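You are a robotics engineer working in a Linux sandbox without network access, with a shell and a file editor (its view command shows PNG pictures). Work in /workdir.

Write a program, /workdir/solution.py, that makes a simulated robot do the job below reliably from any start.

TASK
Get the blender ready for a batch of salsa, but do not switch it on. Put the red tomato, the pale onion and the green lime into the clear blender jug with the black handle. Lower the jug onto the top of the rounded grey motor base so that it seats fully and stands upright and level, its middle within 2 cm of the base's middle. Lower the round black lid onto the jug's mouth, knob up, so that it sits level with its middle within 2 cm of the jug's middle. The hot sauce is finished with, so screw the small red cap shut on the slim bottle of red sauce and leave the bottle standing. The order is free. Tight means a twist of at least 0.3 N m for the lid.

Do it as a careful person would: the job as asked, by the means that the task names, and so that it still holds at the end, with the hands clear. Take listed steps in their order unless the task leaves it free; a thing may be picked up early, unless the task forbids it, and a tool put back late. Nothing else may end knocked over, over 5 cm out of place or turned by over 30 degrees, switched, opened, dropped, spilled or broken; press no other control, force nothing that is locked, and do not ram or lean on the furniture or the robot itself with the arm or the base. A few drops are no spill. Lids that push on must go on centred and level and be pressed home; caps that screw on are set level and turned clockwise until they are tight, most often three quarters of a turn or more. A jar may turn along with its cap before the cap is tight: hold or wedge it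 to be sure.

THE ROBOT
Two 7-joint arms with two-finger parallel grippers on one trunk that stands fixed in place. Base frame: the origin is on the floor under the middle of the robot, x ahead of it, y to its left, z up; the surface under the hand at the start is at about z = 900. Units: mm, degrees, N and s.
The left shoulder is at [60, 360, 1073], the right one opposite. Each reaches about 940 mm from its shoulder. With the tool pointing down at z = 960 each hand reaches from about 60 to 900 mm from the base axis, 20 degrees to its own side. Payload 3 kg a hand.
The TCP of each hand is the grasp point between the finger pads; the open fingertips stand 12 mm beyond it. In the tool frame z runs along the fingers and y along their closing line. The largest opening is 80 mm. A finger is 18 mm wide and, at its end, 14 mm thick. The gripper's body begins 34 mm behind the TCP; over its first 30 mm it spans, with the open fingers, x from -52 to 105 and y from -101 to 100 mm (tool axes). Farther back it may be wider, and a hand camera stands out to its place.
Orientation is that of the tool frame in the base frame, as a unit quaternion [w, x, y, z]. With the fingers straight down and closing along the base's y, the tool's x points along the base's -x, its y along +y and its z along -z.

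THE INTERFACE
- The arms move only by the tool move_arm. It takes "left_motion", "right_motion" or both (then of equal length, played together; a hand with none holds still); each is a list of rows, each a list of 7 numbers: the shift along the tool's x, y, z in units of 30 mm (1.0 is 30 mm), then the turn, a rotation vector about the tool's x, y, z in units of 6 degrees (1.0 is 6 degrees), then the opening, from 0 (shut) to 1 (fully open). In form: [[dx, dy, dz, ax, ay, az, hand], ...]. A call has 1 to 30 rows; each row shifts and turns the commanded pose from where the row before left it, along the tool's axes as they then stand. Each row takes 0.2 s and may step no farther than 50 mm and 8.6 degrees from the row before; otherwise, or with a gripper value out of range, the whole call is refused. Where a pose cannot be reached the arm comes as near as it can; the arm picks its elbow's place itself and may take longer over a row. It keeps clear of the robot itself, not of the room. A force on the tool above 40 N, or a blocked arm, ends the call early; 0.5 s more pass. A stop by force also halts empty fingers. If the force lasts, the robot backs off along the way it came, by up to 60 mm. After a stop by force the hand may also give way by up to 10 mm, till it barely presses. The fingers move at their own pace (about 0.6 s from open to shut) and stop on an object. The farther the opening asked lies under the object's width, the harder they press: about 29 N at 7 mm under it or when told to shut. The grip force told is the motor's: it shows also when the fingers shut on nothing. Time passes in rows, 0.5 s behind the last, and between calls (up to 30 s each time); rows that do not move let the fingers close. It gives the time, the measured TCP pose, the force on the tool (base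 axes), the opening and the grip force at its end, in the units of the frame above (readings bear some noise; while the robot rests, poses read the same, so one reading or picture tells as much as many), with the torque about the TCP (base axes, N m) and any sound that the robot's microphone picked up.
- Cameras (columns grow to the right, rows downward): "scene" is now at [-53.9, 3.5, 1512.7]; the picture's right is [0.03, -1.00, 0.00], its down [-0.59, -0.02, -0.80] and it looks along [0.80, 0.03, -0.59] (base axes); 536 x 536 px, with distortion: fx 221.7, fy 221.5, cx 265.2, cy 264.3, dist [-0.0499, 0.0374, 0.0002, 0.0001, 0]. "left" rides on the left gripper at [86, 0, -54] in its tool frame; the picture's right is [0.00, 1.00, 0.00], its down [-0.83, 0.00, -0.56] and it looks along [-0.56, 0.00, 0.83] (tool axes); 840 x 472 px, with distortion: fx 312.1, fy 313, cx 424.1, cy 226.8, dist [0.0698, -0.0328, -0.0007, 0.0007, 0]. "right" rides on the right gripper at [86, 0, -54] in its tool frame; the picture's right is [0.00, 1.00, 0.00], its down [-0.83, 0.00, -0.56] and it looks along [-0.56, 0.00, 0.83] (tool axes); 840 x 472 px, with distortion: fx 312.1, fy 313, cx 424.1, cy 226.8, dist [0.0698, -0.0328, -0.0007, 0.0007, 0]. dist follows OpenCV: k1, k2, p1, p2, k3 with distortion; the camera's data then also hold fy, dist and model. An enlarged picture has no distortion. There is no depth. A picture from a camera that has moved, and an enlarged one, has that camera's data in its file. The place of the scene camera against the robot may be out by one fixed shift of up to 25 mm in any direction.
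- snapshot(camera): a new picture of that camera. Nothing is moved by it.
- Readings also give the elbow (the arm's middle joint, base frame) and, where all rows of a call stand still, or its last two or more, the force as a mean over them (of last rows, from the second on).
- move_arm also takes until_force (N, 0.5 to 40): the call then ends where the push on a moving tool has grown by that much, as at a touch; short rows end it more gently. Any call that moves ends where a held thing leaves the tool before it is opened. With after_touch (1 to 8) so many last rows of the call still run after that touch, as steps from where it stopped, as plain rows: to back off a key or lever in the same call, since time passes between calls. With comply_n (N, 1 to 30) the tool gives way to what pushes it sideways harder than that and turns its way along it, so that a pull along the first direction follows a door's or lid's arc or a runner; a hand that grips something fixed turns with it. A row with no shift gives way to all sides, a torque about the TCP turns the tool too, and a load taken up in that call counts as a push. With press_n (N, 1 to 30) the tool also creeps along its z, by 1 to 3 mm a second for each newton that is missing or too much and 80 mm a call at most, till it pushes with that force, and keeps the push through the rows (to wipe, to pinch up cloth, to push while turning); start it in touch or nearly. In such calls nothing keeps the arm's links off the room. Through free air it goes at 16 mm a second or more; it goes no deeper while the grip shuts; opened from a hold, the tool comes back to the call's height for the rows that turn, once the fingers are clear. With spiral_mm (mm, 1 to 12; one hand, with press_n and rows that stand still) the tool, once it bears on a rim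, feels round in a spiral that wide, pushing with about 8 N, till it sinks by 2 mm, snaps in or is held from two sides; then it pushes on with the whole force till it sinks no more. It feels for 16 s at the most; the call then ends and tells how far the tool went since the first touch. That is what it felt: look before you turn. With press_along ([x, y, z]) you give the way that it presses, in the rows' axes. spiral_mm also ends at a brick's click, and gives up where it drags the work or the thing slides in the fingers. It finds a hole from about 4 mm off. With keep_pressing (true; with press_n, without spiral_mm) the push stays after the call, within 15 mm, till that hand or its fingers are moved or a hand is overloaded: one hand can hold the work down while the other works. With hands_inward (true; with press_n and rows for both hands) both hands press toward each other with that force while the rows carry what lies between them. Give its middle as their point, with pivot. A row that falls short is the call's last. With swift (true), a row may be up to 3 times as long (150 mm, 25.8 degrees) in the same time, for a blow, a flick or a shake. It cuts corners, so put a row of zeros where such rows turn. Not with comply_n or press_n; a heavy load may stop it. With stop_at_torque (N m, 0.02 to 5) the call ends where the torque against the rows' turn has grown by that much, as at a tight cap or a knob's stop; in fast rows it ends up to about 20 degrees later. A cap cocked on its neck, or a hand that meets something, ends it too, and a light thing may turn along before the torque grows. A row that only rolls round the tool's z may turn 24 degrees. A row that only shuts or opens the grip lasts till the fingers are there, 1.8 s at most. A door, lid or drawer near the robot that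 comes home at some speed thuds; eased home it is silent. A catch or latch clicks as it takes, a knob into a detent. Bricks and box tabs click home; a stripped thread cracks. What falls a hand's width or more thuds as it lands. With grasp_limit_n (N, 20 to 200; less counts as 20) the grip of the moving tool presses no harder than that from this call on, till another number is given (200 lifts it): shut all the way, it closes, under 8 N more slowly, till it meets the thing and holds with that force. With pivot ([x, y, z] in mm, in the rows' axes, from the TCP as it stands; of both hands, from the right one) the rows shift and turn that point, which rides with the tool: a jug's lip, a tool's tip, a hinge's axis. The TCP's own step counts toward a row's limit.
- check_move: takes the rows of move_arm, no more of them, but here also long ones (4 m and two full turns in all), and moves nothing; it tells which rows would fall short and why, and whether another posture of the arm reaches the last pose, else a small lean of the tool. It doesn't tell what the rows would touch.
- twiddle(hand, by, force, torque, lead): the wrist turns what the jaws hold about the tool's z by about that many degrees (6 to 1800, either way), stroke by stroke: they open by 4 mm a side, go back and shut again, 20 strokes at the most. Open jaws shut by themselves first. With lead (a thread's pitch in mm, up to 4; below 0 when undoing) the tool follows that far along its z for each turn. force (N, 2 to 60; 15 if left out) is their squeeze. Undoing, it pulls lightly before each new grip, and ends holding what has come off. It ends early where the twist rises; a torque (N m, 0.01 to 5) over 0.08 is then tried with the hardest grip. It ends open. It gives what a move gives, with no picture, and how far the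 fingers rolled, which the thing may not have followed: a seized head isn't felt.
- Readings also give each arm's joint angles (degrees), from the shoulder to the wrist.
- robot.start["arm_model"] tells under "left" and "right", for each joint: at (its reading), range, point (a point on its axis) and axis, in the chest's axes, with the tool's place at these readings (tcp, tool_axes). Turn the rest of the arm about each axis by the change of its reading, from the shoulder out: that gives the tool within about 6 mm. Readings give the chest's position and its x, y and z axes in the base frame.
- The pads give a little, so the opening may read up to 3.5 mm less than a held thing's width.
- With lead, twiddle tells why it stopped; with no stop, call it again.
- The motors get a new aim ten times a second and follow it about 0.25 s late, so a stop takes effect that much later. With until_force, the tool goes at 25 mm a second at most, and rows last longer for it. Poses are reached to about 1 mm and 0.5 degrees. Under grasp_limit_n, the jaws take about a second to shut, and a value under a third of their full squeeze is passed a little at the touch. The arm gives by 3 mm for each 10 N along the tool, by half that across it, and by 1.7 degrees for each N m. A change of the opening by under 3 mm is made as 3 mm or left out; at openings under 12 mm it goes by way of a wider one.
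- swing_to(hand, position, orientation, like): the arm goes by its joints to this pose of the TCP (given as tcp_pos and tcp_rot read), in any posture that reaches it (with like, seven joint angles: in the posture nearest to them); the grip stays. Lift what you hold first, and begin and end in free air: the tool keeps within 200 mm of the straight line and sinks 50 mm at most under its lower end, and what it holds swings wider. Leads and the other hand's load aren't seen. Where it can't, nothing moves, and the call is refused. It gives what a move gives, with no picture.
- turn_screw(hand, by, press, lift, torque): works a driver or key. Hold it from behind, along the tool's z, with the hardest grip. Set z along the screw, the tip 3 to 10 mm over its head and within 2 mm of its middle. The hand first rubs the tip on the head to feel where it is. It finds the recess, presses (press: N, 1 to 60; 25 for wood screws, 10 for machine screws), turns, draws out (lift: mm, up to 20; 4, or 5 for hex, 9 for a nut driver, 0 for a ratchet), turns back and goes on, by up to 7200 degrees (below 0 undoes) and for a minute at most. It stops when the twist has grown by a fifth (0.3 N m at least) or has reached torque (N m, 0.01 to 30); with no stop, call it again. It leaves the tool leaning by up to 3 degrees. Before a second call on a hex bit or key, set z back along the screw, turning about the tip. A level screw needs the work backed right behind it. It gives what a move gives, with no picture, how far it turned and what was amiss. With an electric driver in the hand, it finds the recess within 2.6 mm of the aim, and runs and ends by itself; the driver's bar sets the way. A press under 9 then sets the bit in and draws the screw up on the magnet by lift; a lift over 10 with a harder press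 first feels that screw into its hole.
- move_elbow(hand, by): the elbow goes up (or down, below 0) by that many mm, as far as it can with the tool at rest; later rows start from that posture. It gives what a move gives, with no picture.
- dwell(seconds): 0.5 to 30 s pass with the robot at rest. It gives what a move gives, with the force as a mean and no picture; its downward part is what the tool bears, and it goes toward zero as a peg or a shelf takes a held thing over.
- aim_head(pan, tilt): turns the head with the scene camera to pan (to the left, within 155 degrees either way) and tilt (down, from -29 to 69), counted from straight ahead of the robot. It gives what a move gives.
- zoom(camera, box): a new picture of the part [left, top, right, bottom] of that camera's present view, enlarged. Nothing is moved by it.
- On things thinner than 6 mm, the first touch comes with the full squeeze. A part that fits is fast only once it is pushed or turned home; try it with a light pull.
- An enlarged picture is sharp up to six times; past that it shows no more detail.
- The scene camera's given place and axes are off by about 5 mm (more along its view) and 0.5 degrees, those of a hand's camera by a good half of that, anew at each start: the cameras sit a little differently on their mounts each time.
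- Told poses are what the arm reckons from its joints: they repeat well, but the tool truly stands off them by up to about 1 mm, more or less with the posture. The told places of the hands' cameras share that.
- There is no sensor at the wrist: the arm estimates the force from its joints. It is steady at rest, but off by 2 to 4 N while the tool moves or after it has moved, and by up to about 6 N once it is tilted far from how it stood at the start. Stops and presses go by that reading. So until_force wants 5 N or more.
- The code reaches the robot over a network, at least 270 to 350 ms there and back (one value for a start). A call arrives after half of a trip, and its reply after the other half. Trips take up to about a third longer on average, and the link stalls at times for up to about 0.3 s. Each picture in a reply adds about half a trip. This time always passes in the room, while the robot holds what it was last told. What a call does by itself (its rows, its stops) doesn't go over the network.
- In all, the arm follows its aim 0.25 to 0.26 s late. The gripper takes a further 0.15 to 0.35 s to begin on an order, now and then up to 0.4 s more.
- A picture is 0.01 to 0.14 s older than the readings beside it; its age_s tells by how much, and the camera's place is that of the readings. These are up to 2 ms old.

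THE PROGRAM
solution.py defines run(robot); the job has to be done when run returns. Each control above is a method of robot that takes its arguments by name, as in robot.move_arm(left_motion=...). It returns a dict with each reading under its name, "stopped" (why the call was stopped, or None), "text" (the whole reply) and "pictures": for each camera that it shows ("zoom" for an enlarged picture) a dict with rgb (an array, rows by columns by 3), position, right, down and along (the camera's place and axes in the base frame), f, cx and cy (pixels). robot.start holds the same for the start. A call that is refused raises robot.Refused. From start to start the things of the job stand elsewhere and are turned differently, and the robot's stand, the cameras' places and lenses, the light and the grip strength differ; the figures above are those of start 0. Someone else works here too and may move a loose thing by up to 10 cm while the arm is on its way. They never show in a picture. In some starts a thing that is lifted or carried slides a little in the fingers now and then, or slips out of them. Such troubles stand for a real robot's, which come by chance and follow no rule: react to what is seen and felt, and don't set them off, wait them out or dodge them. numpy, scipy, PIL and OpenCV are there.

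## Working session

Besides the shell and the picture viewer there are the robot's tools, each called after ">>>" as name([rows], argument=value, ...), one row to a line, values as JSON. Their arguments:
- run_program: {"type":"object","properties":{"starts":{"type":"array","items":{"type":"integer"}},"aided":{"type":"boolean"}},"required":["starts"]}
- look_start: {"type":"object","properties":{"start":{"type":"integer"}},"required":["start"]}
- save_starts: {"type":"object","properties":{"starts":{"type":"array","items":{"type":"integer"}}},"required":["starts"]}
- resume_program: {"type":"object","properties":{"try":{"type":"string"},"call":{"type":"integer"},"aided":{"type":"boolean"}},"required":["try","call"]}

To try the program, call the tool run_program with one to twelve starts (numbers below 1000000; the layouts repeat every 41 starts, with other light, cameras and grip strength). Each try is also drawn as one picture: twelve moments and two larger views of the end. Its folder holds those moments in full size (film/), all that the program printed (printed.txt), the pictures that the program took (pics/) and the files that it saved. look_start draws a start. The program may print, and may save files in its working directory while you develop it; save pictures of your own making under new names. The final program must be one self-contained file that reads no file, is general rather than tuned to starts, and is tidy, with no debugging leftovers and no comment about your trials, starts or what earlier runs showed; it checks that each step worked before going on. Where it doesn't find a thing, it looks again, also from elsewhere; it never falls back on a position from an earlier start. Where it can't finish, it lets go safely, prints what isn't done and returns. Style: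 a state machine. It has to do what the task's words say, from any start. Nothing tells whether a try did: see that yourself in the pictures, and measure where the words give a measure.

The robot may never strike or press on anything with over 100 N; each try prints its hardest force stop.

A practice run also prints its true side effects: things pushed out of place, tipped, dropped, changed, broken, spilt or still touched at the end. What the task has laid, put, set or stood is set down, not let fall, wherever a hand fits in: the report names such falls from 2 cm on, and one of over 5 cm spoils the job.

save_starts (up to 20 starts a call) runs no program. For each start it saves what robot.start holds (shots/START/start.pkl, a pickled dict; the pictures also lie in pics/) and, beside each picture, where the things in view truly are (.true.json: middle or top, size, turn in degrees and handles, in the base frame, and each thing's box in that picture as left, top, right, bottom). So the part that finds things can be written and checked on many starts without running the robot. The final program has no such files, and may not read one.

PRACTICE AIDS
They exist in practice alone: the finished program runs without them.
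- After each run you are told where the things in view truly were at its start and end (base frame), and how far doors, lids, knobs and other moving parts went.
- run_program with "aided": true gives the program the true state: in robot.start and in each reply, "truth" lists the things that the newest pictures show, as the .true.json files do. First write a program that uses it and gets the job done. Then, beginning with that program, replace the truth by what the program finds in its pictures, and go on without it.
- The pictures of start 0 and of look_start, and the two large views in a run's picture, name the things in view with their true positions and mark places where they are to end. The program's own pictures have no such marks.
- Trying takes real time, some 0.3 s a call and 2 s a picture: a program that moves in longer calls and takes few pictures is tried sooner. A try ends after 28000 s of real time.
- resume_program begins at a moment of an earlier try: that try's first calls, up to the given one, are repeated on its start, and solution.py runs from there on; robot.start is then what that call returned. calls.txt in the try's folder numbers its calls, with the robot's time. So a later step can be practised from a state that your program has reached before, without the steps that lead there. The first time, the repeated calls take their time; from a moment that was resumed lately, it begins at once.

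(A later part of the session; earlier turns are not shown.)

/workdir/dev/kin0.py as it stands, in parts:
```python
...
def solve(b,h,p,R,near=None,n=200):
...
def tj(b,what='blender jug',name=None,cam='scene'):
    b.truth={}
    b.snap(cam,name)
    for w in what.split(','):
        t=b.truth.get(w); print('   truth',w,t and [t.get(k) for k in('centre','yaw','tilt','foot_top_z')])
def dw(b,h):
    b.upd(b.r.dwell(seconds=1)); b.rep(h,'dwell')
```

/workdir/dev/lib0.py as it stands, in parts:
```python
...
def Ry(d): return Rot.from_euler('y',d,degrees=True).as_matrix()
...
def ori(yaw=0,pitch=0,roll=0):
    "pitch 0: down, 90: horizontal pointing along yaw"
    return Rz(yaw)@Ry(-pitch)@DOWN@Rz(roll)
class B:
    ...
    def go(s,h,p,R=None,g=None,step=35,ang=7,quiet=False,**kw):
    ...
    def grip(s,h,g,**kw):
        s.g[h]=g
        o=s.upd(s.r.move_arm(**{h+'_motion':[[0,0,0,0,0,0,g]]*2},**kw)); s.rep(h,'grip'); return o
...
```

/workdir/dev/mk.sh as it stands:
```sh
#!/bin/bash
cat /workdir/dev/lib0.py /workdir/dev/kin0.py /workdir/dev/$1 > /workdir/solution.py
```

View /workdir/v/a.png

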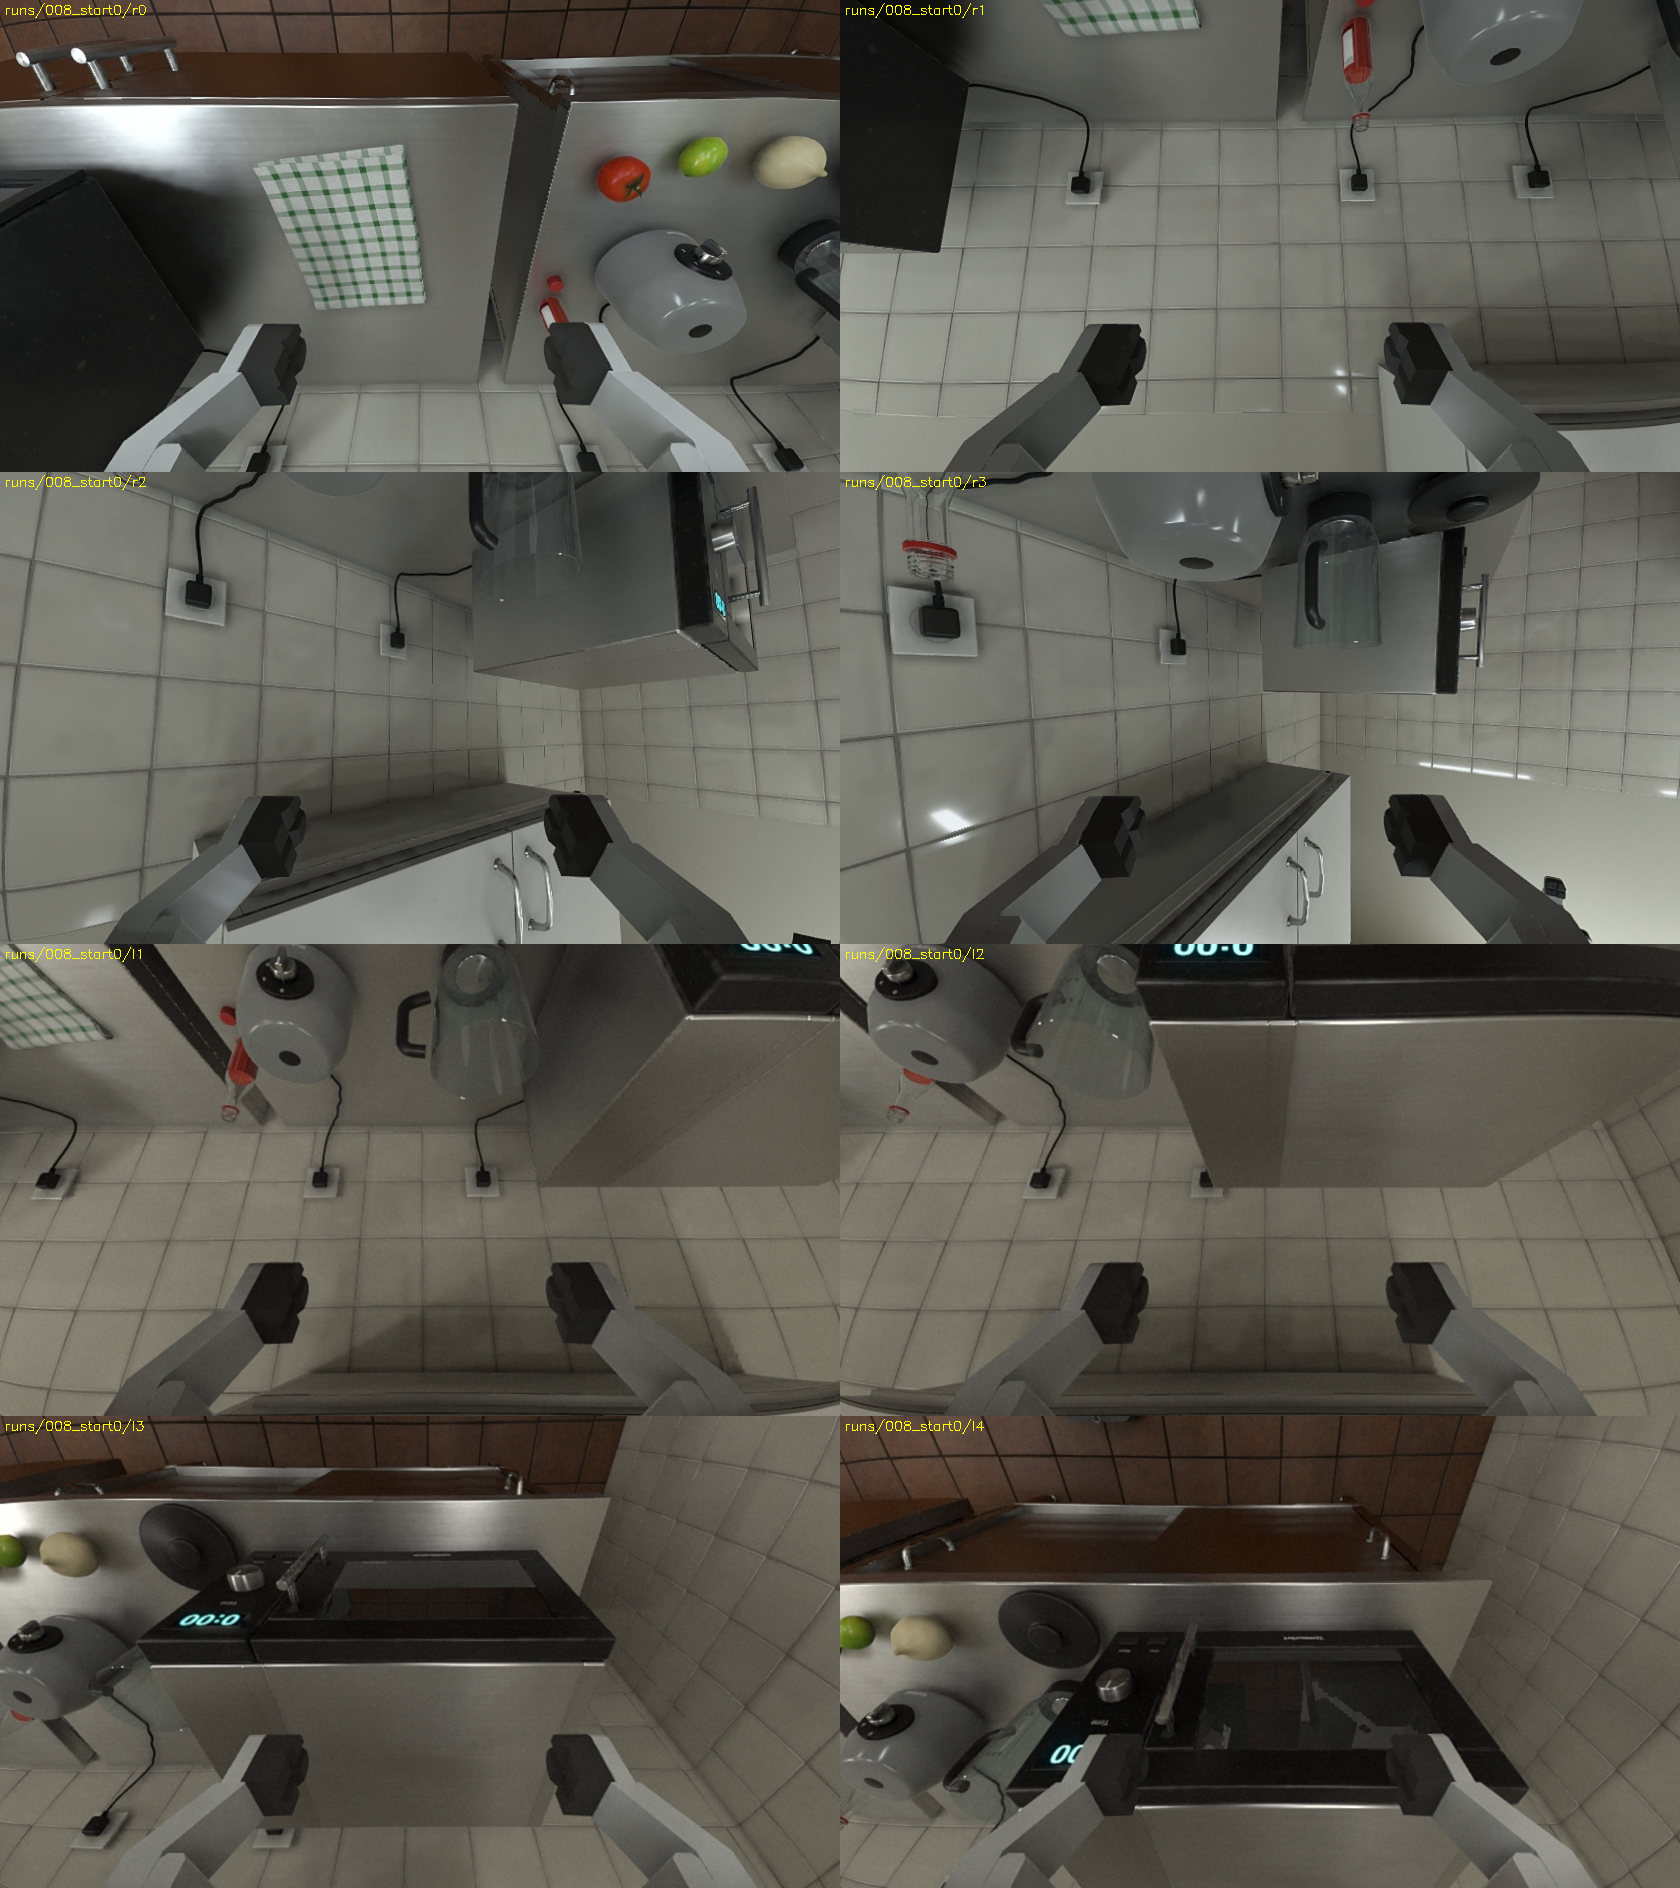

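View /workdir/v/b.png

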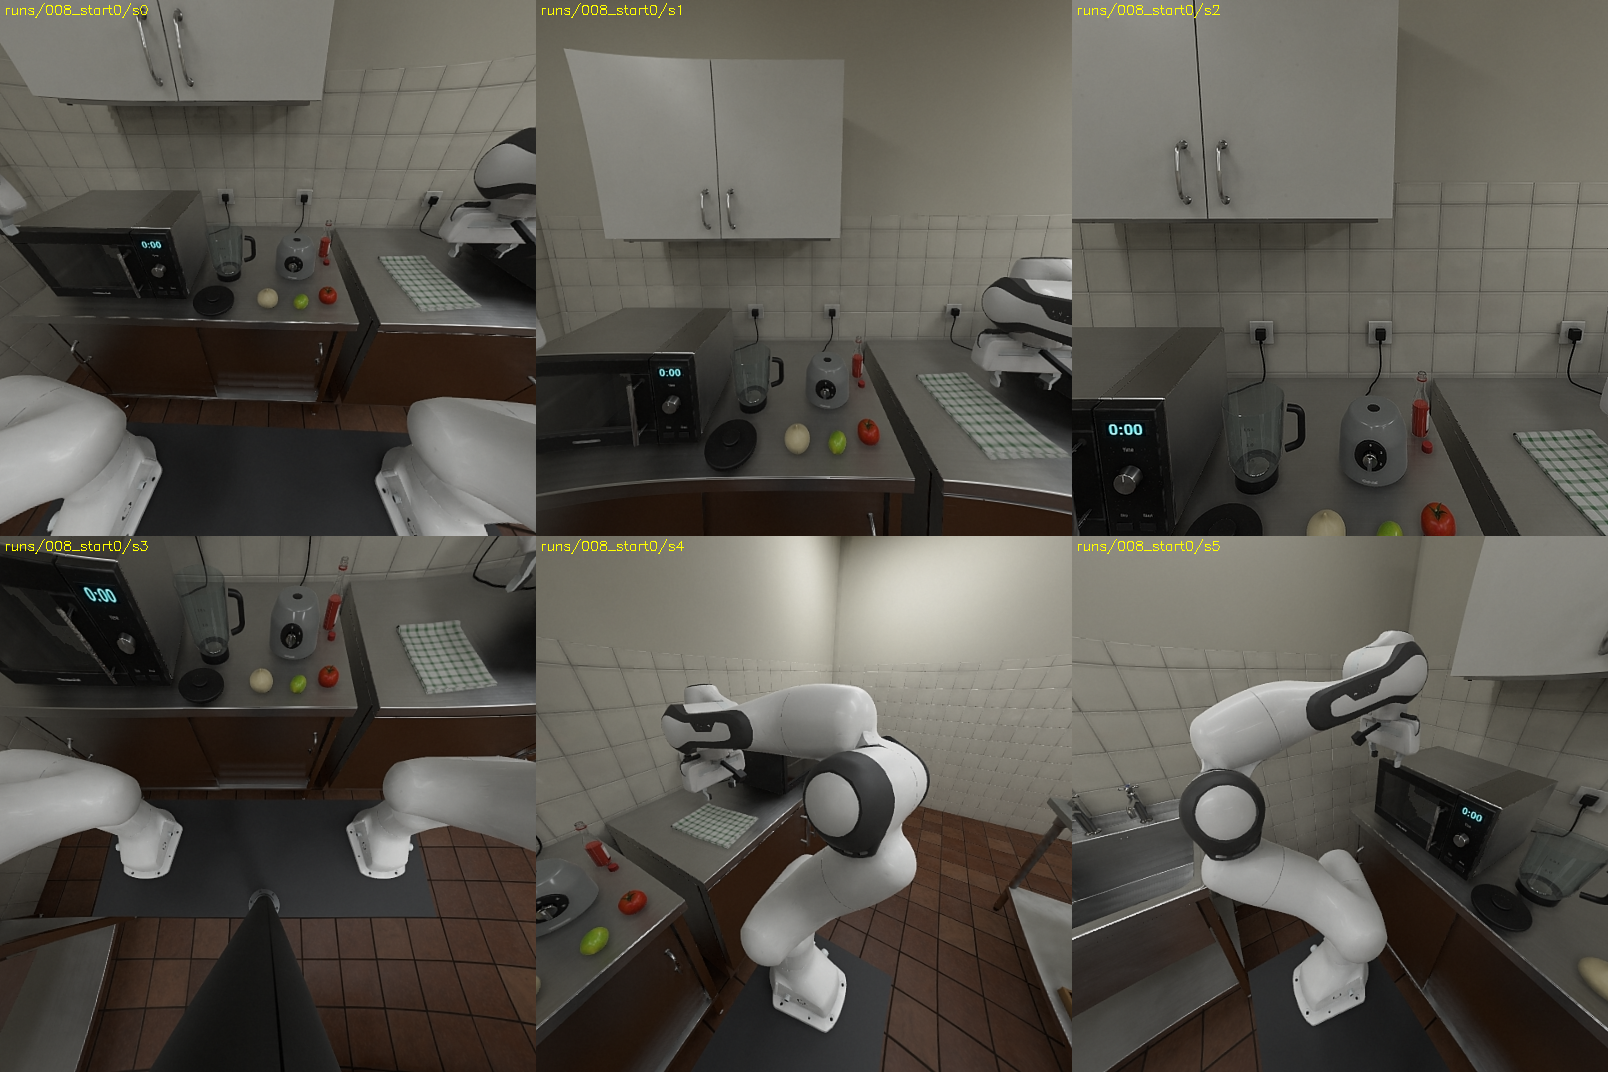

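```bash
cd /workdir; cat > dev/tri.py <<'E'
import sys; sys.path.insert(0,'/workdir/dev')
from lib0 import *
def ray(c,uv):
    K=np.array([[c['f'],0,c['cx']],[0,c.get('fy',c['f']),c['cy']],[0,0,1]])
    d=c.get('dist'); d=np.zeros(5) if d is None else d
    x=cv2.undistortPointsIter(np.array(uv,float).reshape(-1,1,2),K,d,None,None,(3,50,1e-8)).reshape(-1,2)
    r=x[:,:1]*c['right']+x[:,1:]*c['down']+c['along']; return r/np.linalg.norm(r,axis=1)[:,None]
def tri(D,name,*obs,z=None):
    A=np.zeros((3,3));b=np.zeros(3);L=[]
    for n,u,v in obs:
        c=pickle.load(open(D+n+'.pkl','rb'))[0]; r=ray(c,[u,v])[0]; M=np.eye(3)-np.outer(r,r); A+=M;b+=M@c['position'];L.append((M,c['position']))
    if z is not None: A[2,2]+=1e4;b[2]+=1e4*z
    p=np.linalg.solve(A,b); print(name,p,np.array([np.linalg.norm(M@(p-o)) for M,o in L]))
if __name__=='__main__':
    D='runs/008_start0/'
    tri(D,'mw steel ftr',('l1',688,73),('l2',311,77),('l3',150,249),('r2',678,159))
    tri(D,'mw btr',('l1',540,243),('l2',375,243),('r2',474,200),('r3',424,219))
    tri(D,'mw black ftr',('l3',137,226),('l4',165,376),('r3',617,221))
    tri(D,'mw black ftl',('l3',615,224),('l4',689,372))
    tri(D,'mw handle top',('l3',284,168),('l4',322,304),('r2',766,131),('r3',642,192))
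    tri(D,'cup door br',('r2',228,457),('s0',321,100),('s1',304,237))
    tri(D,'cup rear br',('r1',538,365),('r2',193,373))
    tri(D,'cup handle bottom',('r2',497,391),('r3',450,389),('s1',195,227))
    tri(D,'cup door bl',('r3',510,304),('s1',70,238))
    tri(D,'toaster rear bottom',('r0',203,347),('r1',130,85))
    tri(D,'toaster front bottom',('r0',90,175),z=915)
    tri(D,'rc front',('r0',518,104),z=900);tri(D,'lc front',('r0',574,101),z=900)
    tri(D,'rc rear',('r0',480,383),('r1',436,121));tri(D,'lc rear',('r0',505,383),('r1',463,122))
    tri(D,'lc front left',('l3',609,82),('l4',652,165))
    tri(D,'plug',('r1',519,183),('l1',320,236),('r2',198,124))
    tri(D,'disp',('l3',211,203),('s0',151,244),('r2',720,133))
    c=pickle.load(open(D+'r1.pkl','rb'))[0]; r=ray(c,[101,252])[0]; 
    for x in (850,900,950): print(c['position']+r*(x-c['position'][0])/r[0])
E
python3 dev/tri.py
cat > dev/e6.py <<'E'
def run(robot):
    b=B(robot); A=np.array
    T=b.truth; j=T['blender jug']; h=A(j['handles'][0]); c=A(j['centre']); u=(c-h)*[1,1,0]; u/=np.linalg.norm(u); ax=c+25*u
    b.go('right',[350,-350,1400],ori(0,0))
    R=ori(0,0,-90); x,y=ax[0]-67,ax[1]
    b.go('left',[450,y,1250],R,g=0.5)
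    b.go('left',[x,y,1160],R,g=0.5)
    b.go('left',[x,y,1078],R,g=0.5)
    b.grip('left',0)
    b.go('left',[x,y,1100],R,step=8); tj(b)
    b.go('left',[x,y,1120],R,step=8); dw(b,'left'); tj(b)
    R2=Ry(-4)@R
    b.go('left',[x-10,y,1200],R2,step=20); tj(b)
    b.go('left',[x-10,y-50,1200],R2,step=25); tj(b)
    b.go('left',[x-10,y,1200],R2,step=25); dw(b,'left'); tj(b)
    b.go('left',[x,y,1100],R2,step=20); tj(b)
    b.go('left',[x,y,1070],R2,step=5,until_force=10); tj(b)
    b.grip('left',0.5); tj(b)
E
dev/mk.sh e6.py
```

```text
mw steel ftr [ 525.9  309.3 1184.9] [1.3 0.8 1.1 2.2]
mw btr [ 872.1  309.  1187.7] [2.7 4.2 3.9 3. ]
mw black ftr [ 492.6  313.1 1185.8] [1.7 0.6 1.2]
mw black ftl [ 497.   797.6 1180.3] [0.6 0.6]
mw handle top [ 452.7  448.6 1135.2] [1.2 2.  0.6 3.5]
cup door br [ 814.9 -145.  1520.4] [6.2 1.5 4.8]
cup rear br [1098.2 -148.1 1504. ] [4.2 4.2]
cup handle bottom [ 788.5  265.1 1554.9] [5.8 5.3 7.5]
cup door bl [ 786.5  746.3 1512.7] [10.7 10.7]
toaster rear bottom [ 919.2 -977.3  932.9] [5. 5.]
toaster front bottom [ 520.2 -998.1  915. ] [0.]
rc front [ 419.4 -371.3  900. ] [0.]
lc front [ 416.7 -296.4  900. ] [0.]
rc rear [1025.1 -371.5  951.7] [0.3 0.3]
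lc rear [1064.3 -303.6  930.9] [2.2 2.2]
lc front left [414.4 899.4 894.7] [0.5 0.5]
plug [1085.6 -167.4 1082.6] [0.7 6.7 6.2]
disp [ 494.1  365.5 1156.5] [ 8.4 15.6  8.3]
[ 850.  -902.5 1272.8]
[ 900.  -952.8 1267.2]
[  950.  -1003.1  1261.6]
```

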